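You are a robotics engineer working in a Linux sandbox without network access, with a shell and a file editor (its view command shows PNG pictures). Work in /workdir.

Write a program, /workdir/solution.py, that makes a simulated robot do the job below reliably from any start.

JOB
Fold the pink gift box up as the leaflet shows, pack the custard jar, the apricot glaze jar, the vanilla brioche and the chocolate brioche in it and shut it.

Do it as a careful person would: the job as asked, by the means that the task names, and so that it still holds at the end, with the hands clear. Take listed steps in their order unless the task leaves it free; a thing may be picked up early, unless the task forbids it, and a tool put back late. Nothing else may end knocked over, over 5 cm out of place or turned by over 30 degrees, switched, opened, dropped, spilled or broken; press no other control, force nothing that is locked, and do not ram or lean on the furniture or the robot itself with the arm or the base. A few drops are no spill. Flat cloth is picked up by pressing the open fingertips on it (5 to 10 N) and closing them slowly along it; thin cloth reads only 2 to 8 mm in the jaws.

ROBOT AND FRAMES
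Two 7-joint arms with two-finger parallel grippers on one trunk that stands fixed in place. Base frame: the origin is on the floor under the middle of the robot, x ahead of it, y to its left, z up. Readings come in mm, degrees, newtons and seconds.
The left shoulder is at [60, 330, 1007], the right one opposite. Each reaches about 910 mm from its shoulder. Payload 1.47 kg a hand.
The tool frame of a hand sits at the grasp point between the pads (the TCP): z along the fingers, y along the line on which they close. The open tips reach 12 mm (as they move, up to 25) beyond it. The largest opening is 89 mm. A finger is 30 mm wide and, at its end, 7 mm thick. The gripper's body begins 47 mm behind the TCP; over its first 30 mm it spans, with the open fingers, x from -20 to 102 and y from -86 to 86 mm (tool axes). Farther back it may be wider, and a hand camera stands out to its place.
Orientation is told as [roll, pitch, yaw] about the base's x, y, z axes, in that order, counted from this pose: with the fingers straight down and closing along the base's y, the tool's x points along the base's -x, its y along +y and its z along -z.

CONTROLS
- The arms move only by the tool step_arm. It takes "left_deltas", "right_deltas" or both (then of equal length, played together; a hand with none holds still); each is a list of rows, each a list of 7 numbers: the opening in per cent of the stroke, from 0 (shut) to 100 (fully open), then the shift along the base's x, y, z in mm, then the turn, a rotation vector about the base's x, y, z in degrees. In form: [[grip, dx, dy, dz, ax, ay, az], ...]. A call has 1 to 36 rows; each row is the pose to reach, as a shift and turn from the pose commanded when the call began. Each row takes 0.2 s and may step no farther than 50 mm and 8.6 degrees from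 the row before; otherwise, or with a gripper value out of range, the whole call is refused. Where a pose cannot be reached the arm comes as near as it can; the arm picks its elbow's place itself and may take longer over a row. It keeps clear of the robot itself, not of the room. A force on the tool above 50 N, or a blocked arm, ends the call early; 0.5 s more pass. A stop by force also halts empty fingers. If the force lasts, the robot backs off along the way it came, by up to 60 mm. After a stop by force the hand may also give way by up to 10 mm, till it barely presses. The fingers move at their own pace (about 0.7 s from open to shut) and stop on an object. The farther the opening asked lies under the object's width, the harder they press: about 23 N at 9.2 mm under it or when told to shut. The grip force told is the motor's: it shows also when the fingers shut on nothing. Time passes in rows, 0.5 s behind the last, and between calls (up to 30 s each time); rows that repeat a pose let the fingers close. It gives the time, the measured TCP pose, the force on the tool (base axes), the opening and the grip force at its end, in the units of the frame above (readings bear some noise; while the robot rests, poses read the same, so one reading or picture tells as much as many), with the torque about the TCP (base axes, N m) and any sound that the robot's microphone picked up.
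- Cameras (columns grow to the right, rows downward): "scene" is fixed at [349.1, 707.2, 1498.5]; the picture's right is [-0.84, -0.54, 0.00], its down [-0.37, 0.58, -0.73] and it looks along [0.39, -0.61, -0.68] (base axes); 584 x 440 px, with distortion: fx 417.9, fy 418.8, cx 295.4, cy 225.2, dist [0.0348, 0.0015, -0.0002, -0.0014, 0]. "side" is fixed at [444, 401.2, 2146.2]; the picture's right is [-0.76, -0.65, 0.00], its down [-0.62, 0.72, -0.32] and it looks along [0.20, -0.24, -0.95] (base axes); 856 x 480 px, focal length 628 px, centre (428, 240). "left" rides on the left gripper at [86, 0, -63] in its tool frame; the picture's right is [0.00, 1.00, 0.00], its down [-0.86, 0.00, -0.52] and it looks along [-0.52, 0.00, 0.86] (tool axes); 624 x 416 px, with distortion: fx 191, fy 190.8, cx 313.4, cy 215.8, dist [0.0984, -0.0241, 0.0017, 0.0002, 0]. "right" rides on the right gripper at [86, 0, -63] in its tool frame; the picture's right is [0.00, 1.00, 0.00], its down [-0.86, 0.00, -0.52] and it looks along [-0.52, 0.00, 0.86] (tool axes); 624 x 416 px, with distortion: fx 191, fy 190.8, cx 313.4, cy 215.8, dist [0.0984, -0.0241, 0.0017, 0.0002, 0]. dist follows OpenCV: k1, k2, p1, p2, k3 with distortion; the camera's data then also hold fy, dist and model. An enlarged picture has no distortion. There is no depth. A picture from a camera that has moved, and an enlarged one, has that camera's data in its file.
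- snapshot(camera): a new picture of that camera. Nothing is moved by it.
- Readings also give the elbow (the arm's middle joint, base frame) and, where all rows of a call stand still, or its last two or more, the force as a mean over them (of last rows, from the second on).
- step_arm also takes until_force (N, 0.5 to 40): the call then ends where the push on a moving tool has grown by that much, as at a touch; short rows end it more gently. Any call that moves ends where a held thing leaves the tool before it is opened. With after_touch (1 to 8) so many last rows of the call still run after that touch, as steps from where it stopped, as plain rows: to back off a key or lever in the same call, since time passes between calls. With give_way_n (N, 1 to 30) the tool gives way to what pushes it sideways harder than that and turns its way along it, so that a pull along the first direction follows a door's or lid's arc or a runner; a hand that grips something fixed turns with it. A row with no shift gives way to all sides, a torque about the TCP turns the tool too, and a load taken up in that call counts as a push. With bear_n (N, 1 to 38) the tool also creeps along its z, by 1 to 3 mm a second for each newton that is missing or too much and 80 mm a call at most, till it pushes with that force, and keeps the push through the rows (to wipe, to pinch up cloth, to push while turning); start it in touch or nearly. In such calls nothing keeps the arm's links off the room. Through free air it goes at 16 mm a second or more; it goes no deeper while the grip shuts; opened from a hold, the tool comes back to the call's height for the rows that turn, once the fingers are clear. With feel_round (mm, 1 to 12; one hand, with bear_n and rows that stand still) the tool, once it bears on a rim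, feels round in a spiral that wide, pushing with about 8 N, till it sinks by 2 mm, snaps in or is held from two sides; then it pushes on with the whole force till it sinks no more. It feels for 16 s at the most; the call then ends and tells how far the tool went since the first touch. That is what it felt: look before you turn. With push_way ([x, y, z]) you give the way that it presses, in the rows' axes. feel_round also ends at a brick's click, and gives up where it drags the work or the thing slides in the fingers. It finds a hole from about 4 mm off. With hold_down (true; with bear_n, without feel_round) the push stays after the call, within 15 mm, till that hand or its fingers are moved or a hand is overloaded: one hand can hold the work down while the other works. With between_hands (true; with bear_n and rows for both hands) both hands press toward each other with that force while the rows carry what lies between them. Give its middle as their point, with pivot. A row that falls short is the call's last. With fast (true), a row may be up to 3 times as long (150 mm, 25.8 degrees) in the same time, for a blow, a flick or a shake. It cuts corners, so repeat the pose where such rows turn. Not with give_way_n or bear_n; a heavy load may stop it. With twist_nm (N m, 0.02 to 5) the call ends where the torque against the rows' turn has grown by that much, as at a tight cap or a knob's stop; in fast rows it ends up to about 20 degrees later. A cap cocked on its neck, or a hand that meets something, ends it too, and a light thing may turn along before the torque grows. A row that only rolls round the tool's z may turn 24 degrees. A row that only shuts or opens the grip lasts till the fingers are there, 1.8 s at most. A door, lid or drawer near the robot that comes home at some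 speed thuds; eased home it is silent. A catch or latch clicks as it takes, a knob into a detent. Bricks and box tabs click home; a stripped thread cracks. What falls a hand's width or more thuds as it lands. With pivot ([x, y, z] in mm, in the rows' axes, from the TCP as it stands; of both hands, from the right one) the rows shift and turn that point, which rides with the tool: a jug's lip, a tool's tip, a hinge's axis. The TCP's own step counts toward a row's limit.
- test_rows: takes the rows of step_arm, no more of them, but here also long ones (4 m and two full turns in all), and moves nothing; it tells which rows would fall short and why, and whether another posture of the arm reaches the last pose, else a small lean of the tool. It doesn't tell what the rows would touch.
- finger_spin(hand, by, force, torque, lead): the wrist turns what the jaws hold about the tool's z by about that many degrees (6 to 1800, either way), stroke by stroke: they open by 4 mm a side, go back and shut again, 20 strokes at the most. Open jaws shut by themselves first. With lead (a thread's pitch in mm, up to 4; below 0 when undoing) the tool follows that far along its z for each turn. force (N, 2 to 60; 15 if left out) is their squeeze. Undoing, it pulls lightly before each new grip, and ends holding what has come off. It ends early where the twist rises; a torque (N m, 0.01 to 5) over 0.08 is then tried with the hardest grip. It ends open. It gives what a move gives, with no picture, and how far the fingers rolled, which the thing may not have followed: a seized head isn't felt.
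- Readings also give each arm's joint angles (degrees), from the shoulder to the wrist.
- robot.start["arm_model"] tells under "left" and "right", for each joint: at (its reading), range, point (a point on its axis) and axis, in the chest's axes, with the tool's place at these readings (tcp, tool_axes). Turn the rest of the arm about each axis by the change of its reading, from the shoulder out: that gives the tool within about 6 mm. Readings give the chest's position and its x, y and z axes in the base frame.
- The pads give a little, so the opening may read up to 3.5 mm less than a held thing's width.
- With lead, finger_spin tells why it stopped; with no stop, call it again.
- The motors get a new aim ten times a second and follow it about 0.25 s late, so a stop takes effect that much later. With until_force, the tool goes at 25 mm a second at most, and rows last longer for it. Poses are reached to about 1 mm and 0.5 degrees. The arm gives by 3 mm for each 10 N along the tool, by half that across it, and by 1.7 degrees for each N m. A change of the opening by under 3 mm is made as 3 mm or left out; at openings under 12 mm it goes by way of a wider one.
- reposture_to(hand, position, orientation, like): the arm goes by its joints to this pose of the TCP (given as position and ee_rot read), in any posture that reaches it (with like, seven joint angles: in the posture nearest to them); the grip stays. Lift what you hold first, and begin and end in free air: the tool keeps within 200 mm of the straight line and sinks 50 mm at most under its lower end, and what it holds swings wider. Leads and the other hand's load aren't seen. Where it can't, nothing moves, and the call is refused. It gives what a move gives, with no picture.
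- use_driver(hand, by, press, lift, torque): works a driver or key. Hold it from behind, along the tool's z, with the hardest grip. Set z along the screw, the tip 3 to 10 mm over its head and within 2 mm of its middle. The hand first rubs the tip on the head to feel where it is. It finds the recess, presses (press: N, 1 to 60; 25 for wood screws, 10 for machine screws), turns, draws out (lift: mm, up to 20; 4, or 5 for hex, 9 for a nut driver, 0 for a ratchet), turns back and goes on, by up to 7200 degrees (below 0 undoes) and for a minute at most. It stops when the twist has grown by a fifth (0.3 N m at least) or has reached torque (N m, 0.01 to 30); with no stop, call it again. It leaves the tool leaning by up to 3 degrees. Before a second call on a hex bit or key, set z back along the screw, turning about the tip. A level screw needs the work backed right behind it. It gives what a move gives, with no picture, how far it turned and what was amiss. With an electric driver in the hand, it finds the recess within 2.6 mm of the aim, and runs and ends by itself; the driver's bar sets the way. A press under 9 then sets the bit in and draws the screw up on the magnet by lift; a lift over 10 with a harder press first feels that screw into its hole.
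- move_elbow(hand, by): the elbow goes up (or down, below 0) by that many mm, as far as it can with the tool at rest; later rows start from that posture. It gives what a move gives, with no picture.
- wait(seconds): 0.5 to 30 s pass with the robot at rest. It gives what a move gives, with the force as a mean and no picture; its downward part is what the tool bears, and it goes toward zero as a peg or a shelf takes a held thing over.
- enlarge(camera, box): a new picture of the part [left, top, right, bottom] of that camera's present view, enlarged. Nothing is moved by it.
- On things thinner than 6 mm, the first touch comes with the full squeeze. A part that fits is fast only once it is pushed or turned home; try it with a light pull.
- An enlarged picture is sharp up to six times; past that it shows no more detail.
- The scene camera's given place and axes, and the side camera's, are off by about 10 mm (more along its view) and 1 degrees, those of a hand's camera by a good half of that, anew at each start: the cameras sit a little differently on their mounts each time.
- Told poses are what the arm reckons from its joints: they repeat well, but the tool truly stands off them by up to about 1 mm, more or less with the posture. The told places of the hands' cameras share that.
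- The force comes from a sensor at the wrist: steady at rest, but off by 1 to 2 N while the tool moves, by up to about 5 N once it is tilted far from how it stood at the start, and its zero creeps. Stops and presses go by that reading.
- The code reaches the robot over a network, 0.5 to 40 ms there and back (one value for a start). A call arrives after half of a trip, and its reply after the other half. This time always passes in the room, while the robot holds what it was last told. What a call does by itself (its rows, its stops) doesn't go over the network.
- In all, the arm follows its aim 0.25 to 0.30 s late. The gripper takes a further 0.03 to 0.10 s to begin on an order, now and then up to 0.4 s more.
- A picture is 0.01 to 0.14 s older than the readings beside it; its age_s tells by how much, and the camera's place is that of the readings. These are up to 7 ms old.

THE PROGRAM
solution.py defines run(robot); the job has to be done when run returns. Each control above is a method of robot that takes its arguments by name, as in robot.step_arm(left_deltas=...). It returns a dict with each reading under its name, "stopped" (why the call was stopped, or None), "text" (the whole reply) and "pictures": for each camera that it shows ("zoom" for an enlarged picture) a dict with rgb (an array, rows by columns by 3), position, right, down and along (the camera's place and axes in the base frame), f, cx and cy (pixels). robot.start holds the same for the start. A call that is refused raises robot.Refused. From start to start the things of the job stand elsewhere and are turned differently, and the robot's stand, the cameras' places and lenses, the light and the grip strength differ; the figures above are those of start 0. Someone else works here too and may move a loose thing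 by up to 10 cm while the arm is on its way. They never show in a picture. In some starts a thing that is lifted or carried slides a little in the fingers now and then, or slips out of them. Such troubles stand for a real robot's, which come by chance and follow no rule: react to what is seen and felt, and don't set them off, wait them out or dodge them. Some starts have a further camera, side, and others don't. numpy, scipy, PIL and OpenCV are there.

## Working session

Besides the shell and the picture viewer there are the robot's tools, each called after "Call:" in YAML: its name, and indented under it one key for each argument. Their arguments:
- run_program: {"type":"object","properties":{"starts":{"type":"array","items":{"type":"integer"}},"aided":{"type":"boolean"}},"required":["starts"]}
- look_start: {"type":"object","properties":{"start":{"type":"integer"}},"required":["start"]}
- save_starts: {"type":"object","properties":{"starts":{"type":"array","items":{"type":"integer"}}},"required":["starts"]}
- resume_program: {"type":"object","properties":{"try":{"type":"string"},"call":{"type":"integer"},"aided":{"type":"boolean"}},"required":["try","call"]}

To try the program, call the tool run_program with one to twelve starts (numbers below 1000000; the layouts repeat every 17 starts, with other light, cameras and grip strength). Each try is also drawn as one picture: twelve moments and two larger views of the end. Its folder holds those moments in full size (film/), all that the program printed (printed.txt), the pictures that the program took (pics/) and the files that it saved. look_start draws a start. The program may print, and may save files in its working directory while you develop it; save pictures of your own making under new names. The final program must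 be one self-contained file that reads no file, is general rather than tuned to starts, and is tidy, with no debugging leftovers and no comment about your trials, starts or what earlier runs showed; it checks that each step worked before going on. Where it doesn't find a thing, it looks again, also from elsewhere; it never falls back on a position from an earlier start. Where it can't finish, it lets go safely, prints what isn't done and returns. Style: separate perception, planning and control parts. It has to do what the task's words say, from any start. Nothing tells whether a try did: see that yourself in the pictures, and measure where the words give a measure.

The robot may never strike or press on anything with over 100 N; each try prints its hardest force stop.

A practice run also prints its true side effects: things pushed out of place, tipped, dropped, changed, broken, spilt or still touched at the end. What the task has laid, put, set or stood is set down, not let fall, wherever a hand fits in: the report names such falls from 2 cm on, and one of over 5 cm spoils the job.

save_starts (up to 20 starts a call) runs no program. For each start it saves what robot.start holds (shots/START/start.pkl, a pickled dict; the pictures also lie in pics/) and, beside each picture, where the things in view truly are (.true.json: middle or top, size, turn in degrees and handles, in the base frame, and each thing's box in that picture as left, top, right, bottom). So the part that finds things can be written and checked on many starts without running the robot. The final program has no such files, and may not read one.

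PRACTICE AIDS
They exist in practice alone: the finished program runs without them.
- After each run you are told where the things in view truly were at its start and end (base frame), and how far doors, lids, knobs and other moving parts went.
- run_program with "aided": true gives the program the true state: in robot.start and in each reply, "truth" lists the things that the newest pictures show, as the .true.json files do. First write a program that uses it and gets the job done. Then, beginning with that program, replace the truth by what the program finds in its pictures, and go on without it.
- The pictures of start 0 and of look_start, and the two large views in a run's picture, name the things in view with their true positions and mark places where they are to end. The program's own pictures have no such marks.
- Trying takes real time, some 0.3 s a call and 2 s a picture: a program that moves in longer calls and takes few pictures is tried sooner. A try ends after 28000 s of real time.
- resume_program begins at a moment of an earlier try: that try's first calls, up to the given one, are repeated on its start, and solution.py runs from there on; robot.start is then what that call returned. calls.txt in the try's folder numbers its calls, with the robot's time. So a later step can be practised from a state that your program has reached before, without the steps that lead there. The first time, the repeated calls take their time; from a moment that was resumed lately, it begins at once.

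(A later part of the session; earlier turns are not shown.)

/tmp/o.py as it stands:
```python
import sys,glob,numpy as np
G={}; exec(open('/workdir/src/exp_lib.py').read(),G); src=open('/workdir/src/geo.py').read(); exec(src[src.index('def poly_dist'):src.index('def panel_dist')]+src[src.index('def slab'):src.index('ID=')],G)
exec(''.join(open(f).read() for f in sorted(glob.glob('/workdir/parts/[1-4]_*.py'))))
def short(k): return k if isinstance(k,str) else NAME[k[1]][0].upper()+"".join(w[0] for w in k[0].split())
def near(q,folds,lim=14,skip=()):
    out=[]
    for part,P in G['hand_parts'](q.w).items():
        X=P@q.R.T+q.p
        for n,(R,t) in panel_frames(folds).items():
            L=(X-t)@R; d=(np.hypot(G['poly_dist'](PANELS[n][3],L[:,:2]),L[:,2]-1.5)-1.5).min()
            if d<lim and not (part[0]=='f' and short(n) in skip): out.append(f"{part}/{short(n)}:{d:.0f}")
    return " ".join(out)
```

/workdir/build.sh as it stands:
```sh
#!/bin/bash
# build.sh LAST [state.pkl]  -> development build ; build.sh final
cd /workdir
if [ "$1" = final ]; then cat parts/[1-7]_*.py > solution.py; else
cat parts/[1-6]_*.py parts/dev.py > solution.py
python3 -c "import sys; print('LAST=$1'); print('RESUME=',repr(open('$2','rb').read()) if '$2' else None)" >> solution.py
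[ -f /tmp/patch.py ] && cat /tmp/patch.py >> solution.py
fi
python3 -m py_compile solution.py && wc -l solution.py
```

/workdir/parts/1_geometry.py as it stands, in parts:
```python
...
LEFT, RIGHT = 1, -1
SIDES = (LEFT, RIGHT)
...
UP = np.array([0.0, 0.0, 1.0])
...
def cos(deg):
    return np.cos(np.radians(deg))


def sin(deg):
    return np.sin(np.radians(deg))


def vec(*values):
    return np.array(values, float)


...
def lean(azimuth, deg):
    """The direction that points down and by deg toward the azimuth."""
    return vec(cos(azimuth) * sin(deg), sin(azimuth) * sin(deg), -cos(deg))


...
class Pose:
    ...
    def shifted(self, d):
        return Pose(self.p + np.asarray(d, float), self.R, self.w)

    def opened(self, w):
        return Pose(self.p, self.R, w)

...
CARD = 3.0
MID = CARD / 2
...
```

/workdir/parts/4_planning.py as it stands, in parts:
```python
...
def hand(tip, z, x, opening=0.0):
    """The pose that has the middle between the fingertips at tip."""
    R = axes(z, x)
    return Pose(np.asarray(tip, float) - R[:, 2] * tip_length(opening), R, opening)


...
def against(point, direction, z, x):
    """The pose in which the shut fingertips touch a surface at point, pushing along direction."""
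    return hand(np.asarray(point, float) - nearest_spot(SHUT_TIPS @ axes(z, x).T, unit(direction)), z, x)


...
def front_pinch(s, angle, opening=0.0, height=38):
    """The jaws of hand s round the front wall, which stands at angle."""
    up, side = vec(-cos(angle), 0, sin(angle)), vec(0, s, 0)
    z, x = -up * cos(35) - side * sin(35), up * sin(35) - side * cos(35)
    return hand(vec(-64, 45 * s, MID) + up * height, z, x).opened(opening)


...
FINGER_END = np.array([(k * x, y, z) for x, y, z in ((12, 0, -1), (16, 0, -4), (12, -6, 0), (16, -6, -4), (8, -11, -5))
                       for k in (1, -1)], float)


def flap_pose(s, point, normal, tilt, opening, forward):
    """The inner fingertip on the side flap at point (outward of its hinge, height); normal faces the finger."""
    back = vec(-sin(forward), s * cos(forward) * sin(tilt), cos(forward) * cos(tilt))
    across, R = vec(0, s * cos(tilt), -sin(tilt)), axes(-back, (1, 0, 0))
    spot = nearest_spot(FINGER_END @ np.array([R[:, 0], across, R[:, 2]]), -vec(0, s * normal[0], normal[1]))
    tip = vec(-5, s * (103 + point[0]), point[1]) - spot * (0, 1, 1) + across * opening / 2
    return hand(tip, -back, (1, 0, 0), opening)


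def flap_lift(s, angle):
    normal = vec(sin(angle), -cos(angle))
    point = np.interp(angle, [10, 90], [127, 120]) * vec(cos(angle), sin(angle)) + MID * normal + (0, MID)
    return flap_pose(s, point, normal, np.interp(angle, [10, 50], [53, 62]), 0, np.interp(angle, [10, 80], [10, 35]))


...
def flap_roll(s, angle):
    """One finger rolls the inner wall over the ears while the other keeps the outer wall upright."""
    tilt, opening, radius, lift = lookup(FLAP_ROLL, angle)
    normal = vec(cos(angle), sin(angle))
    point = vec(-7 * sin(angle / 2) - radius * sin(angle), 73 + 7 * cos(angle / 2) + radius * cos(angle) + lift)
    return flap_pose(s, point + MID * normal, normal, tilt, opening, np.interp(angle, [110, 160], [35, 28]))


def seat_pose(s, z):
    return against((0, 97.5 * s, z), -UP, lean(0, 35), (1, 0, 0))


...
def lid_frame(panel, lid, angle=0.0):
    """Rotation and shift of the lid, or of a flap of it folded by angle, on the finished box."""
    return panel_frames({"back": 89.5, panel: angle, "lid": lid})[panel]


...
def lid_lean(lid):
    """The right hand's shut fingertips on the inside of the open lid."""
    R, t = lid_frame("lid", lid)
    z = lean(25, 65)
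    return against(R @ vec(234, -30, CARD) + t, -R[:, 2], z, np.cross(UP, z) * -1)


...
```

```bash
cd /workdir; cat parts/2_perception.py; cat sheet.py
```

```text
# ======================================================================================
# Perception: pictures
# ======================================================================================

PINK = 0.055


def sample(image, pixels):
    """The image's values at these (column, row) places, of any shape."""
    flat = np.asarray(pixels, np.float32).reshape(-1, 2)
    padded = np.pad(flat, ((0, -len(flat) % 256), (0, 0))).reshape(-1, 256, 2)
    values = cv2.remap(image, padded, None, cv2.INTER_LINEAR, borderMode=cv2.BORDER_REPLICATE)
    return values.reshape(-1, *image.shape[2:])[:len(flat)].reshape(pixels.shape[:-1] + image.shape[2:])


class View:
    """One picture with its camera.  A mount is the camera's shift and turn off its told place."""

    def __init__(self, camera, picture, mount=np.zeros(6)):
        self.camera = camera
        self.rgb = np.asarray(picture["rgb"], np.float32)
        self.size = vec(self.rgb.shape[1], self.rgb.shape[0])
        self.told_p = np.array(picture["position"], float)
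        self.told_R = axes(picture["along"], picture["right"])
        self.focal = vec(picture["f"], picture.get("fy") or picture["f"])
        self.centre = vec(picture["cx"], picture["cy"])
        self.dist = np.array(picture.get("dist") if picture.get("dist") is not None else np.zeros(5), float)
        self.set_mount(mount)
        self.smooth = cv2.GaussianBlur(self.rgb, (0, 0), 0.8)
        self.light = self.smooth.sum(axis=2)
        magenta = self.smooth[..., 0] + self.smooth[..., 2] - 2 * self.smooth[..., 1]
        ratio = magenta / (self.light + 30)
        plain = ratio[(ratio < PINK) & (self.light > 150)]
        self.magenta = magenta - np.float32(np.median(plain) if plain.size else 0) * self.light
        self.pink = self.magenta / (self.light + 30)
        self.warmth = (self.smooth[..., 0] - self.smooth[..., 2]) / (self.light + 30)
        self.hidden = np.zeros(self.light.shape, np.float32)
        self.coarse = None
        if camera in NAME.values():
            self.hide_own_fingers()

    def set_mount(self, mount):
        self.p = self.told_p + self.told_R @ mount[:3]
        self.R = self.told_R @ from_rotvec(mount[3:])

    def depth(self, points):
        return (points - self.p) @ self.R[:, 2]

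    def project(self, points):
        c = (np.asarray(points, float) - self.p) @ self.R
        n = c[..., :2] / np.maximum(c[..., 2:], 1.0)
        x, y, r2 = n[..., 0], n[..., 1], np.minimum((n ** 2).sum(axis=-1), 4.0)
        k1, k2, p1, p2, k3 = self.dist
        tangential = np.stack([2 * p1 * x * y + p2 * (r2 + 2 * x * x), p1 * (r2 + 2 * y * y) + 2 * p2 * x * y], -1)
        return (n * (1 + r2 * (k1 + r2 * (k2 + r2 * k3)))[..., None] + tangential) * self.focal + self.centre

    def shows(self, points, margin=3):
        """Which points lie in the picture and are not hidden by the robot."""
        px = self.project(points)
        inside = (px > margin).all(axis=-1) & (px < self.size - 1 - margin).all(axis=-1)
        return inside & (self.depth(points) > 25) & (sample(self.hidden, np.clip(px, -9, 9999)) < 0.1)

    def hide_own_fingers(self):
        dark = cv2.morphologyEx((self.smooth.max(axis=2) < 62).astype(np.uint8), cv2.MORPH_OPEN, np.ones((5, 5)))
        dark[:int(0.55 * self.size[1])] = 0
        patches = cv2.connectedComponents(dark)[1]
        dark[~np.isin(patches, patches[int(0.9 * self.size[1]):])] = 0
        self.hidden[cv2.dilate(dark, np.ones((9, 9))) > 0] = 1
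        self.hidden[int(0.93 * self.size[1]):] = 1

    def hide_balls(self, balls):
        """Leave out what lies behind these (x, y, z, radius) balls."""
        for ball in balls:
            away = np.linalg.norm(ball[:3] - self.p)
            if away > ball[3] and self.depth(ball[:3]) > 0.25 * away:
                ring = axes(ball[:3] - self.p, self.R[:, 0] + 0.3 * self.R[:, 1])
                turn = np.arange(0, 360, 30)
                rim = ball[:3] + ball[3] * (np.outer(cos(turn), ring[:, 0]) + np.outer(sin(turn), ring[:, 1]))
                cv2.fillPoly(self.hidden, [np.clip(self.project(rim), -3000, 3000).astype(np.int32)], 1)

    def coarse_masks(self):
        """At half size: which pixels are not hidden, and which are pink."""
        if self.coarse is None:
            size = tuple(int(x * 0.5) for x in self.size)
            hidden, pink = (cv2.resize(x, size, interpolation=cv2.INTER_AREA) for x in (self.hidden, self.pink))
            self.coarse = (hidden < 0.1, (pink > PINK) & (cv2.resize(self.warmth, size) < 0.2))
        return self.coarse

    def from_above(self, image, xs, ys, z):
        """The image laid on a level plane, and which of its cells the picture shows."""
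        grid = np.stack(np.broadcast_arrays(xs[:, None], ys[None, :], z), axis=-1).astype(float)
        return sample(image, np.clip(self.project(grid), -9, 9999)), self.shows(grid)


# ======================================================================================
# Perception: the box, by its pink outline
# ======================================================================================

def outline_samples(step=7.0):
    """For each panel: points along its outline, their outward normals, and which lie on a hinge."""
    samples = {}
    for name, (_, hinge, away, outline) in PANELS.items():
        corners, points, normals = np.array(outline, float), [], []
        for a, b in zip(corners, np.roll(corners, -1, axis=0)):
            count = max(1, int(round(np.linalg.norm(b - a) / step)))
            normal = unit([b[1] - a[1], a[0] - b[0]])
            points += [a + (b - a) * (i + 0.5) / count for i in range(count)]
            normals += [normal * np.sign(normal @ (a - corners.mean(axis=0)))] * count
        points = np.array(points)
        hinges = [panel[1:3] for other, panel in PANELS.items() if panel[0] and name in (other, panel[0])]
        hinged = np.any([abs((points - h) @ d) < 0.1 for h, d in hinges], axis=0)
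        samples[name] = (points, np.array(normals), hinged)
    return samples


SAMPLES = outline_samples()
SAMPLE_PANEL = np.concatenate([[i] * len(s[0]) for i, s in enumerate(SAMPLES.values())])
SAMPLE_AT, SAMPLE_OUT, SAMPLE_HINGED = (np.concatenate([s[k] for s in SAMPLES.values()]) for k in range(3))


def outline_points(frames, eye):
    """The outline samples in the base frame, on the faces turned to the eye, and their directions."""
    R = np.array([f[0] for f in frames.values()])[SAMPLE_PANEL]
    t = np.array([f[1] for f in frames.values()])[SAMPLE_PANEL]
    middle = np.einsum("nij,nj->ni", R[:, :, :2], SAMPLE_AT) + MID * R[:, :, 2] + t
    out = np.einsum("nij,nj->ni", R[:, :, :2], SAMPLE_OUT)
    along = np.cross(R[:, :, 2], out)
    face = R[:, :, 2] * np.sign(((eye - middle) * R[:, :, 2]).sum(axis=1))[:, None]
    grazing = np.cross(along, eye - middle)
    grazing *= (np.sign((grazing * out).sum(axis=1)) / np.linalg.norm(grazing, axis=1))[:, None]
    return middle + MID * np.where(SAMPLE_HINGED[:, None], grazing, face), along, out


def silhouette(view, box, scale=1.0):
    """The pixels that the box would cover."""
    mask = np.zeros((int(view.size[1] * scale), int(view.size[0] * scale)), np.uint8)
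    points = outline_points(box.frames(), view.p)[0]
    pixels = np.clip((view.project(points) + 0.5) * scale - 0.5, -3000, 3000)
    ahead = view.depth(points) > 15
    for i in range(len(PANELS)):
        own = (SAMPLE_PANEL == i) & ahead
        if own.sum() > 2:
            cv2.fillPoly(mask, [np.round(pixels[own] * 8).astype(np.int32)], 1, shift=3)
    return mask


def find_edges(view, box, reach):
    """Look, within reach mm of the box's outline, for where the pink ends.

    Gives the samples expected to show, their normals in the picture, and the edges (nan: none).
    """
    points, along, out = outline_points(box.frames(), view.p)
    pixels = view.project(points)
    normal = (view.project(points + along) - pixels) @ np.array([[0.0, 1.0], [-1.0, 0.0]])
    length = np.linalg.norm(normal, axis=1) + 1e-9
    outward = ((view.project(points + out) - pixels) * normal).sum(axis=1) / length
    normal *= (np.sign(outward) / length)[:, None]
    pixel = view.depth(points) / view.focal[0]
    cover, spots = silhouette(view, box).astype(np.float32), np.clip(pixels, -9, 9999)
    free = sum(sample(cover, spots + k * normal) for k in (2.5, 5.0)) < 0.1
    solid = sample(cover, spots - 4.0 * normal) > 0.9
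    index = np.flatnonzero(free & solid & view.shows(points, 6) & (abs(outward) * pixel > 0.12))
    if not len(index):
        return index, np.zeros((0, 2)), np.zeros((0, 2))
    pixels, normal, span = pixels[index], normal[index], np.clip(reach / pixel[index], 2.5, 40)
    steps = np.arange(-np.ceil(span.max()) - 3, np.ceil(span.max()) + 4)
    line = pixels[:, None] + steps[None, :, None] * normal[:, None]
    magenta, pink, hidden = (sample(image, line) for image in (view.magenta, view.pink, view.hidden))
    drop = magenta[:, :-2] - magenta[:, 2:]
    before, fall, after = drop[:, 1:-3], drop[:, 2:-2], drop[:, 3:-1]
    edge = ((fall >= before) & (fall > after) & (fall > 0.25 * magenta[:, :-6]) & (pink[:, :-6] > PINK)
            & (pink[:, 6:] < PINK) & (hidden[:, 6:] < 0.1) & (abs(steps[3:-3]) <= span[:, None]))
    best, rows = np.where(edge, abs(steps[3:-3]), 999).argmin(axis=1), np.arange(len(index))
    a, b, c = before[rows, best], fall[rows, best], after[rows, best]
    offset = steps[3:-3][best] + 0.5 * (c - a) / np.maximum(2 * b - a - c, 1e-6)
    return index, normal, pixels + normal * np.where(edge[rows, best], offset, np.nan)[:, None]


def fit_box(views, box, doubt, mounts=None, reaches=(25, 18, 12, 8, 5, 4, 3, 3)):
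    """Fit the values named in doubt (with how far each may be off) to the pink outline.

    With mounts, those of the views' cameras are fitted too, in place.
    """
    keys = list(doubt)
    cameras = sorted({view.camera for view in views}) if mounts is not None else []
    spread = np.r_[[doubt[k] for k in keys], [x for c in cameras for x in MOUNT_DOUBT[c]]]
    prior = np.r_[[box[k] for k in keys], np.zeros(6 * len(cameras))]
    x = np.r_[prior[:len(keys)], [m for c in cameras for m in mounts[c]]]

    def unpack(values):
        for i, camera in enumerate(cameras):
            mounts[camera] = values[len(keys) + 6 * i:][:6].copy()
        for view in views if cameras else []:
            view.set_mount(mounts[view.camera])
        return box.but(dict(zip(keys, values)))

    def misses(values, matches):
        frames = unpack(values).frames()
        return np.concatenate([
            ((view.project(outline_points(frames, view.p)[0][index]) - edges) * normal).sum(axis=1)
            for view, (index, normal, edges) in zip(views, matches)])

    for reach in reaches:
        matches = [find_edges(view, unpack(x), reach) for view in views]
        matches = [tuple(part[np.isfinite(m[2][:, 0])] for part in m) for m in matches]
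        miss = misses(x, matches)
        if len(miss) < 12:
            break
        slope = np.column_stack([(misses(x + 0.05 * e, matches) - miss) / 0.05 for e in np.eye(len(x))])
        step = np.zeros(len(x))
        for _ in range(4):
            weight = 1 / (1 + ((miss + slope @ step) / (reach / 4)) ** 2) / (reach / 3) ** 2
            step = -np.linalg.solve(slope.T @ (weight[:, None] * slope) + np.diag(spread ** -2.0),
                                    slope.T @ (weight * miss) + (x - prior) / spread ** 2)
        x = x + step
    return unpack(x)


MOUNT_DOUBT = {"left": [5] * 3 + [0.6] * 3, "right": [5] * 3 + [0.6] * 3, "scene": [15] * 3 + [1.2] * 3}


def agreement(views, box, panels=None, within=3.0):
    """The share of the outline (of these panels) that is found where it is expected, and its count."""
    wanted = [i for i, name in enumerate(PANELS) if panels is None or name in panels]
    found = []
    for view in views:
        index, _, edges = find_edges(view, box, within)
        found += list(np.isfinite(edges[np.isin(SAMPLE_PANEL[index], wanted), 0]))
    return (np.mean(found) if found else 0.0), len(found)


def mismatch(views, box):
    """The share of the box's pixels in which the pictures and the model differ about pink."""
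    wrong = area = 0
    for view in views:
        model, (seen, pink) = silhouette(view, box, 0.5) > 0, view.coarse_masks()
        wrong += np.count_nonzero(seen & (pink != model))
        area += np.count_nonzero(seen & (pink | model))
    return wrong / max(area, 1)


def search_box(views, box, doubt):
    """Step the values named in doubt, from far steps to near ones, while the pictures fit better."""
    def cost(trial):
        return mismatch(views, trial) + 2e-4 * sum(((trial[k] - box[k]) / doubt[k]) ** 2 for k in doubt)

    best, least = box, cost(box)
    for share in (2.0, 1.0, 0.5, 0.25):
        for _ in range(6):
            before = best
            for key, way in itertools.product(doubt, (1, -1)):
                trial = best.but({key: best[key] + way * share * doubt[key]})
                if cost(trial) < least:
                    best, least = trial, cost(trial)
            if best is before:
                break
    return best


def refit_box(views, box, doubt):
    """The box near where it is expected or, if it does not show there, wherever it has got to."""
    fitted = fit_box(views, search_box(views, box, doubt), doubt)
    if agreement(views, fitted)[0] < 0.75:
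        wide = {**doubt, "x": 40, "y": 40, "yaw": 15}
        other = fit_box(views, search_box(views, search_box(views, box, wide), wide), wide)
        if agreement(views, other)[0] > agreement(views, fitted)[0]:
            return other
    return fitted


def search_flat_blank(views, heights):
    """Where the flat blank lies, at its best match over all places, turns and these heights."""
    cell, best = 6.0, (-np.inf, None)
    xs, ys, around = np.arange(-150, 1350, cell), np.arange(-800, 1100, cell), int(350 / cell)
    shapes = {}
    for yaw in range(-180, 180, 4):
        shape = np.zeros((2 * around + 1,) * 2, np.uint8)
        for panel in PANELS.values():
            corners = np.array(panel[3]) @ rot(UP, yaw)[:2, :2].T / cell + around
            cv2.fillPoly(shape, [np.round(corners[:, ::-1]).astype(np.int32)], 1)
        shapes[yaw] = (2.0 * shape - cv2.dilate(shape, np.ones((9, 9)))).astype(np.float32)
    for z in heights:
        laid = [view.from_above(view.pink, xs, ys, z + CARD) for view in views]
        votes = sum(np.where(pink > PINK, 1.0, -1.0) * seen for pink, seen in laid).astype(np.float32)
        for yaw, shape in shapes.items():
            _, score, _, (j, i) = cv2.minMaxLoc(cv2.matchTemplate(votes, shape, cv2.TM_CCORR))
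            if score > best[0]:
                best = (score, Box({"x": xs[i + around], "y": ys[j + around], "z": z, "yaw": yaw}))
    return best[1]
import sys,glob,os
from PIL import Image, ImageDraw
# sheet.py run_glob cols width [pattern...]
d=sorted(glob.glob('runs/'+sys.argv[1]+'*'))[-1]; cols=int(sys.argv[2]); W=int(sys.argv[3])
fs=sorted(f for f in glob.glob(d+'/pics/*.png') if not os.path.basename(f).startswith('000'))
if len(sys.argv)>4:
    sel=eval(sys.argv[4]); fs=fs[sel] if isinstance(sel,slice) else [fs[i] for i in sel]
H=int(W*0.72); rows=(len(fs)+cols-1)//cols
m=Image.new('RGB',(cols*W,rows*H))
for i,f in enumerate(fs):
    im=Image.open(f).convert('RGB'); s=min(W/im.width,H/im.height); im=im.resize((int(im.width*s),int(im.height*s)),Image.LANCZOS)
    im=im.point(lambda v:int(255*(v/255)**0.8))
    ImageDraw.Draw(im).text((3,3),os.path.basename(f)[:-4],fill=(255,255,0)); m.paste(im,((i%cols)*W,(i//cols)*H))
m.save('view/s.png'); print(len(fs))
```

```bash
cd /workdir
python3 - <<'E'
import re
p='parts/4_planning.py'; s=open(p).read()
s=s.replace("np.interp(angle, [10, 80], [10, 35]))","np.interp(angle, [10, 80], [10, FORWARD[s]]))")
s=s.replace("np.interp(angle, [110, 160], [35, 28]))","np.interp(angle, [110, 160], [FORWARD[s], 28]))")
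s=s.replace("def flap_pose(s,","FORWARD = {LEFT: 35, RIGHT: 28}\n\n\ndef flap_pose(s,",1)
s=s.replace("for k in (1, -1)], float)\n\n\nFORWARD","for k in (1, -1)], float)\nFORWARD")
open(p,'w').write(s)
E
cat > /tmp/a.py <<'E'
exec(open('/tmp/o.py').read())
from scipy.spatial import cKDTree
def hh(a,b):
    A,B=[np.vstack([P@q.R.T+q.p for P in G['hand_parts'](q.w).values()]) for q in (a,b)]
    return cKDTree(A).query(B)[0].min()
F={"back":89.5,"front":89.5,**{(k,s):90 for s in SIDES for k in ("outer","top","inner","front ear","back ear")}}
L=front_pinch(LEFT,90.5)
for az,tl,x,v,r in [(25,65,None,-30,100),(25,70,'d',-30,100),(15,70,'d',-45,100),(25,60,'d',-45,100),(10,70,None,-45,100),(35,60,'d',-30,100),(25,50,'u',-30,100)]:
    print(az,tl,x,v,r)
    for lid in (15,0,-34):
        R,t=lid_frame("lid",lid); z=lean(az,tl)
        q=against(R@vec(134+r,v,CARD)+t,-R[:,2],z,{None:-np.cross(UP,z),'d':-UP,'u':UP}[x])
        print("   ",lid,near(q,{**F,"lid":min(lid,0)},20,("lid",)),"hh %.0f"%hh(q,L))
E
python3 /tmp/a.py; python3 dry.py 7
```

```text
25 65 None -30 100
    15  hh 23
    0 f-/tuck:16 hh 26
    -34 f+/tuck:19 f-/tuck:13 hh 47
25 70 d -30 100
    15 cam/front:7 cam/Rfe:15 cam/Ro:15 cam/Rt:10 cam/Ri:10 hh 12
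    0 f+/tuck:18 f-/tuck:17 cam/front:18 cam/Ro:20 cam/Rt:15 cam/Ri:15 hh 23
    -34 f+/tuck:9 f-/tuck:7 cam/Rt:20 cam/Ri:20 hh 56
15 70 d -45 100
    15 cam/front:8 cam/Rfe:17 cam/Ro:18 cam/Rt:14 cam/Ri:14 hh 14
    0 f+/tuck:18 f-/tuck:18 cam/front:16 cam/Rt:15 cam/Ri:15 hh 24
    -34 f+/tuck:8 f-/tuck:7 cam/Rt:20 cam/Ri:20 hh 52
25 60 d -45 100
    15  hh 31
    0 f+/tuck:19 f-/tuck:17 hh 39
    -34 f+/tuck:7 f-/tuck:4 hh 74
10 70 None -45 100
    15  hh 10
    0 f-/tuck:16 hh 13
    -34 f+/tuck:18 f-/tuck:13 hh 34
35 60 d -30 100
    15  hh 31
    0 f+/tuck:18 f-/tuck:16 hh 38
    -34 f+/tuck:8 f-/tuck:5 hh 76
25 50 u -30 100
    15  hh 24
    0 f+/tuck:15 f-/tuck:17 cam/tuck:17 hh 35
    -34 f+/tuck:10 f-/tuck:12 hh 72
7 folding the right wall
  rig.grip({s: 0})                                                       l.f front:-2 | l.link front:4
  rig.go({s: [front_pinch(s, 90.5), front_pinch(s, 90.5).shifted((0, 0,  l.f front:-1 | l.link front:3 Lt:5 Li:5
  rig.go({s: lift(first).backed(60), -s: tipped}, frame, deg=3)          l.f front:-1 Lt:2 Li:-1 Lfe:3 Lo:6 | l.link front:4 Lfe:2 Lo:-0 Lt:-1 Li:-1
  rig.go({-s: held}, frame, deg=3)                                       l.f front:-1 Li:4 | l.link front:4 Lfe:3 Lo:2 Lt:-1 Li:-1
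  rig.go({s: [f.pose(lift(90)) for f in (frame, spot, spot)],            l.f front:-1 | l.link front:-1 | r.f Ri:1
  rig.go({s: arc(roll, 0, 180)}, frame, mm=8)                            r.f Rfe:2 Rbe:5 Ro:-1 Rt:-1 Ri:-1 | hand hand:-8 | r.link Ro:4 Rt:1 Ri:-1 | r.body Ri:-1
  rig.grip({s: 4})                                                       r.f Rfe:-1 Rbe:0 Ro:-1 Rt:-1 Ri:3 | r.link Rfe:2 Ro:-1 Rt:-1 Ri:-1 | r.body Ri:-1 | hand hand:6
  rig.shift(s, -7 * UP, mm=2)                                            r.f Rfe:-1 Rbe:0 Ro:-1 Rt:3 | r.link Rfe:-0 Ro:-1 Rt:-1 Ri:-1 | r.body front:6 Rt:4 Ri:-1 | hand hand:5
  rig.grip({s: 40})                                                      r.link Rt:7 Ri:-1 | r.body front:6 Rt:4 Ri:-1 | hand hand:5
  rig.shift(s, frame.R @ (-40, 0, 90))                                   r.link Ri:-1 | r.body Ri:-1 | hand hand:0
  rig.go({s: [seat_pose(s, 115), seat_pose(s, 82)]}, frame)              r.f Rt:1 Ri:-1 | r.link Ri:-1 | r.body Ri:-1
  rig.feel(s, -30 * UP, 25)                                              r.f Ro:-1 Rt:-1 Ri:-1 | r.link Ri:-1 | r.body Ri:-1
  rig.go({s: [seat_pose(s, 110), seat_pose(s, 170).shifted((-30, 30 * s, r.f Ro:6 Rt:-1 Ri:-1 | r.link Ri:-1 | r.body Ri:-1
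  self.rig.go({RIGHT: arc(lid_lean, 15, -34, 7) + arc(lid_lean, -34, 0,  hand hand:1 | r.f lid:-1 tuck:3 | r.cam Rw:2 | r.link lid:-1 tuck:-1 | r.body lid:-1 tuck:-1
  self.rig.grip({s: 40})                                                 l.link Lt:5 Li:5
```

```bash
cd /workdir; cat > /tmp/a.py <<'E'
exec(open('/tmp/o.py').read())
from scipy.spatial import cKDTree
def hh(a,b):
    A={k:P@a.R.T+a.p for k,P in G['hand_parts'](a.w).items()}; B={k:P@b.R.T+b.p for k,P in G['hand_parts'](b.w).items()}
    d=min((cKDTree(X).query(Y)[0].min(),i,j) for i,X in A.items() for j,Y in B.items())
    return "%.0f(%s/%s)"%d
F={"back":89.5,"front":89.5,**{(k,1):90 for k in ("outer","top","inner","front ear","back ear")}}
def fp(v,t,flip):
    up,side=UP,vec(0,1,0)
    return hand(vec(-64,v,MID)+up*38,-up*cos(t)-side*sin(t),(up*sin(t)-side*cos(t))*flip)
for v,t,fl in [(45,35,1),(45,35,-1),(35,42,1),(45,25,-1),(50,30,-1)]:
    L=fp(v,t,fl); print(v,t,fl,near(L,F,12,("front",)))
    print("    ",[hh(flap_roll(RIGHT,a),L) for a in (120,135,145,160,180)],hh(flap_roll(RIGHT,180).opened(40).shifted((-40,0,90)),L),hh(seat_pose(RIGHT,70),L),hh(lid_lean(15),L))
E
python3 /tmp/a.py; grep -n "def grab_front" -A12 src/steps.py; grep -n "def fwpinch\|def pinch" -A6 src/steps.py
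```

```text
45 35 1 link/front:4 link/Lt:7 link/Li:7 body/Lo:12
     ['19(link/cam)', '19(body/cam)', '13(body/cam)', '18(body/cam)', '27(body/cam)'] 36(link/cam) 44(link/cam) 23(body/cam)
45 35 -1 link/front:4 link/Lt:7 link/Li:7 body/Lo:12
     ['73(link/body)', '66(link/body)', '66(link/body)', '72(body/f+)', '79(body/f+)'] 92(link/body) 100(link/body) 78(body/body)
35 42 1 link/front:4 link/Lt:8 link/Li:8 body/front:6 body/Lfe:8 body/Lo:7 body/Lt:5 body/Li:5
     ['26(link/cam)', '26(body/cam)', '19(body/cam)', '24(body/cam)', '33(body/cam)'] 39(link/cam) 50(link/cam) 25(body/cam)
45 25 -1 link/front:4
     ['53(link/body)', '47(link/body)', '48(link/body)', '54(body/body)', '63(body/body)'] 74(link/body) 80(link/body) 60(body/body)
50 30 -1 link/front:4 link/Lt:8 link/Li:8
     ['68(link/body)', '62(link/body)', '62(link/body)', '69(body/body)', '78(body/body)'] 88(link/body) 95(link/body) 73(body/body)
126:def grab_front(g,s,A):
127-    h=NAME[s]; fr=g.frame(); P=pinchF(fr,s,A,45)
128-    g.go(**{h:[P.shifted([0,0,110]),pinchF(fr,s,A,45,h=95),P]}); g.go(**{h:[P.opened(0)]*4}); look(g,"pinched",[h],at=(0,0,40),mm=170)
129-    g.go(**{h:[pinchF(fr,s,a,0) for a in np.linspace(A,92,6)]},mm=8); look(g,"upright",[h],at=(0,0,40),mm=170)
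130-    return fr
131-def keyLift(fr,s,a):
132-    r=np.interp(a,[10,90],[125,120]); m=(sin(a),-cos(a))
133-    return sidepose(fr,s,(r*cos(a)+1.5*m[0],1.5+r*sin(a)+1.5*m[1]),m,np.interp(a,[10,60],[60,62]),0,fwd=np.interp(a,[10,80],[10,28]))
134-def side_wall(g,s,fr):
135-    h,o=NAME[s],NAME[-s]; L=lambda say:look(g,say,[h],at=(0,s*110,50),mm=120)
136-    H=pinchF(fr,-s,92,0); T=H.turned(fr[1][:,0],8*s,W(fr,[0,-s*103,0]))
137-    S=keyLift(fr,s,10); out=fr[1]@np.array([0,s*45,0.0])
138-    g.go(**{h:[S.shifted(out+[0,0,120]),S.shifted(out)]}); g.go(**{o:T},deg=3); L("tilted")
123:def pinchF(fr,s,A,w,v=45,h=38,l=35,dz=0):
124-    e=np.array([-cos(A),0,sin(A)]); V=np.array([0,s,0.0]); back=e*cos(l)+V*sin(l)
125-    q=hand(fr,np.array([-64,s*v,1.5+dz])+e*h,-back,e*sin(l)-V*cos(l),0); return q.opened(w)
126-def grab_front(g,s,A):
127-    h=NAME[s]; fr=g.frame(); P=pinchF(fr,s,A,45)
128-    g.go(**{h:[P.shifted([0,0,110]),pinchF(fr,s,A,45,h=95),P]}); g.go(**{h:[P.opened(0)]*4}); look(g,"pinched",[h],at=(0,0,40),mm=170)
129-    g.go(**{h:[pinchF(fr,s,a,0) for a in np.linspace(A,92,6)]},mm=8); look(g,"upright",[h],at=(0,0,40),mm=170)
```

```bash
cd /workdir; python3 - <<'E'
p='parts/4_planning.py'; s=open(p).read()
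s=s.replace("[10, FORWARD[s]]","[10, 35]").replace("[FORWARD[s], 28]","[35, 28]").replace("FORWARD = {LEFT: 35, RIGHT: 28}\n","")
s=s.replace('''    """The jaws of hand s round the front wall, which stands at angle."""
    up, side = vec(-cos(angle), 0, sin(angle)), vec(0, s, 0)
    z, x = -up * cos(35) - side * sin(35), up * sin(35) - side * cos(35)
    return hand(vec(-64, 45 * s, MID) + up * height, z, x).opened(opening)''','''    """The jaws of hand s round the front wall, which stands at angle, the camera to the left."""
    up = vec(-cos(angle), 0, sin(angle))
    return hand(vec(-64, 45 * s, MID) + up * height, -up * cos(35) - (0, s * sin(35), 0), (0, 1, 0)).opened(opening)''')
s=s.replace("np.cross(UP, z) * -1)","np.cross(z, UP))")
open(p,'w').write(s)
E
python3 dry.py 5 6 7 | cut -c1-190; ./build.sh 7
```

```text
5 folding the right ears
  rig.grip({s: 0})                                                       l.f front:-1 | l.link front:4
  rig.go({s: [front_pinch(s, 90.5), front_pinch(s, 90.5).shifted((0, 0,  l.f front:-1 | l.link front:-1
  self.rig.go({s: [f.pose(held.shifted(UP)) for f in path] + [spot.pose( l.f front:-1 Lfe:-1 | l.link front:4 Lfe:-0
  rig.go({s: arc(push, first, 142, 8)}, frame, mm=12)                    r.f Rbe:-1
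  rig.go({s: arc(push, first, 142, 8)}, frame, mm=12)                    r.f Rbe:5 Rfe:-1 | r.link Rfe:-1 | r.body Rfe:-1
  rig.go({s: arc(push, 142, 60, 8) + [push(60).shifted(out + 40 * UP)]}, r.f Rbe:5 Rfe:-1 | r.link Rfe:-0 | r.body Rfe:-1
6 folding the left wall
  rig.grip({s: 0})                                                       l.f front:-1 | l.link front:4
  rig.go({s: [front_pinch(s, 90.5), front_pinch(s, 90.5).shifted((0, 0,  l.f front:-1 | l.link front:-1
  self.rig.go({s: [f.pose(held.shifted(UP)) for f in path] + [spot.pose( l.f front:-1 | l.link front:-1 | l.cam Lfe:-1
  rig.go({LEFT: path[0]}, frame, mm=3)                                   l.f Lfe:4 Lbe:1
  rig.go({LEFT: [pose for pose in path for _ in range(2)]}, frame)       l.f Lfe:-1 Lbe:-1
  rig.grip({LEFT: eased.w})                                              l.f Lfe:-0 Lbe:-1
  rig.go({RIGHT: ears_pinch(41, 45)}, frame)                             r.body front:6 Rfe:4
  rig.grip({RIGHT: 0})                                                   r.f Rfe:-1 Rbe:-1 | r.link Rfe:-1 | r.body front:6 Rfe:4
  rig.go({LEFT: [eased.shifted(20 * UP), eased.shifted(60 * UP).backed(7 l.f Lfe:3 Lbe:1
  rig.shift(RIGHT, -3 * UP)                                              r.f Rfe:-1 Rbe:-1 | r.link Rfe:-1 | r.body front:4 Rfe:1
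  rig.go({s: lift(first).backed(60), -s: tipped}, frame, deg=3)          r.f Rfe:-1 Rbe:-1 | r.link Rfe:-1 | r.body front:6 Rfe:1
  rig.go({-s: held}, frame, deg=3)                                       r.f Rfe:-1 Rbe:-1 | r.link Rfe:-1 | r.body front:5 Rfe:1
  rig.go({s: arc(roll, 0, 180)}, frame, mm=8)                            l.f Lfe:-1 Lbe:-1 Lo:-1 Lt:-1 Li:-1 | l.link Lfe:4 Lo:4 Lt:1 Li:-1 | l.body Li:-1
  rig.grip({s: 4})                                                       l.f Lfe:-1 Lo:-1 Lt:-1 Li:3 Lbe:-1 | l.link Lfe:-1 Lo:-1 Lt:-1 Li:-1 | l.body Li:-1
  rig.shift(s, -7 * UP, mm=2)                                            l.f Lfe:-1 Lo:-1 Lt:3 Lbe:-1 | l.link Lfe:-1 Lo:-1 Lt:-1 Li:-1 | l.body front:7 Lt:4 Li:-1
  rig.grip({s: 40})                                                      l.f Lfe:7 | l.link Lt:7 Li:-1 | l.body front:7 Lt:4 Li:-1
  rig.shift(s, frame.R @ (-40, 0, 90))                                   l.link Li:-1 | l.body Li:-1
  rig.go({s: [seat_pose(s, 115), seat_pose(s, 82)]}, frame)              l.f Lt:1 Li:-1 | l.link Li:-1 | l.body Li:-1
  rig.feel(s, -30 * UP, 25)                                              l.f Lo:-1 Lt:-1 Li:-1 | l.link Li:-1 | l.body Li:-1
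  rig.go({s: [seat_pose(s, 110), seat_pose(s, 170).shifted((-30, 30 * s, l.f Lo:6 Lt:-1 Li:-1 | l.link Li:-1 | l.body Li:-1
  self.rig.grip({RIGHT: 30})                                             r.body front:5 Rfe:1
7 folding the right wall
  rig.grip({s: 0})                                                       l.f front:-2 | l.link front:4
  rig.go({s: [front_pinch(s, 90.5), front_pinch(s, 90.5).shifted((0, 0,  l.f front:-1 | l.link front:3 Lt:5 Li:5
  rig.go({s: lift(first).backed(60), -s: tipped}, frame, deg=3)          l.f front:-1 Lt:2 Li:-1 Lfe:3 Lo:6 | l.link front:4 Lfe:1 Lo:0 Lt:-1 Li:-1
  rig.go({-s: held}, frame, deg=3)                                       l.f front:-1 Li:4 | l.link front:4 Lfe:4 Lo:2 Lt:-1 Li:-1
  rig.go({s: [f.pose(lift(90)) for f in (frame, spot, spot)],            l.f front:-1 | l.link front:-1 | r.f Ri:0
  rig.go({s: arc(roll, 0, 180)}, frame, mm=8)                            r.f Rfe:2 Rbe:5 Ro:-1 Rt:-1 Ri:-1 | r.link Ro:4 Rt:1 Ri:-1 | r.body Ri:-1
  rig.grip({s: 4})                                                       r.f Rfe:-1 Rbe:0 Ro:-1 Rt:-1 Ri:3 | r.link Rfe:2 Ro:-1 Rt:-1 Ri:-1 | r.body Ri:-1
  rig.shift(s, -7 * UP, mm=2)                                            r.f Rfe:-1 Rbe:0 Ro:-1 Rt:3 | r.link Rfe:-0 Ro:-1 Rt:-1 Ri:-1 | r.body front:6 Rt:4 Ri:-1
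  rig.grip({s: 40})                                                      r.link Rt:7 Ri:-1 | r.body front:6 Rt:4 Ri:-1
  rig.shift(s, frame.R @ (-40, 0, 90))                                   r.link Ri:-1 | r.body Ri:-1
  rig.go({s: [seat_pose(s, 115), seat_pose(s, 82)]}, frame)              r.f Rt:1 Ri:-1 | r.link Ri:-1 | r.body Ri:-1
  rig.feel(s, -30 * UP, 25)                                              r.f Ro:-1 Rt:-1 Ri:-1 | r.link Ri:-1 | r.body Ri:-1
  rig.go({s: [seat_pose(s, 110), seat_pose(s, 170).shifted((-30, 30 * s, r.f Ro:6 Rt:-1 Ri:-1 | r.link Ri:-1 | r.body Ri:-1
  self.rig.go({RIGHT: arc(lid_lean, 15, -34, 7) + arc(lid_lean, -34, 0,  r.f lid:-1 tuck:3 | r.cam Rw:2 | r.link lid:-1 tuck:-1 | r.body lid:-1 tuck:-1
  self.rig.grip({s: 40})                                                 l.link Lt:5 Li:5
1790 solution.py
```

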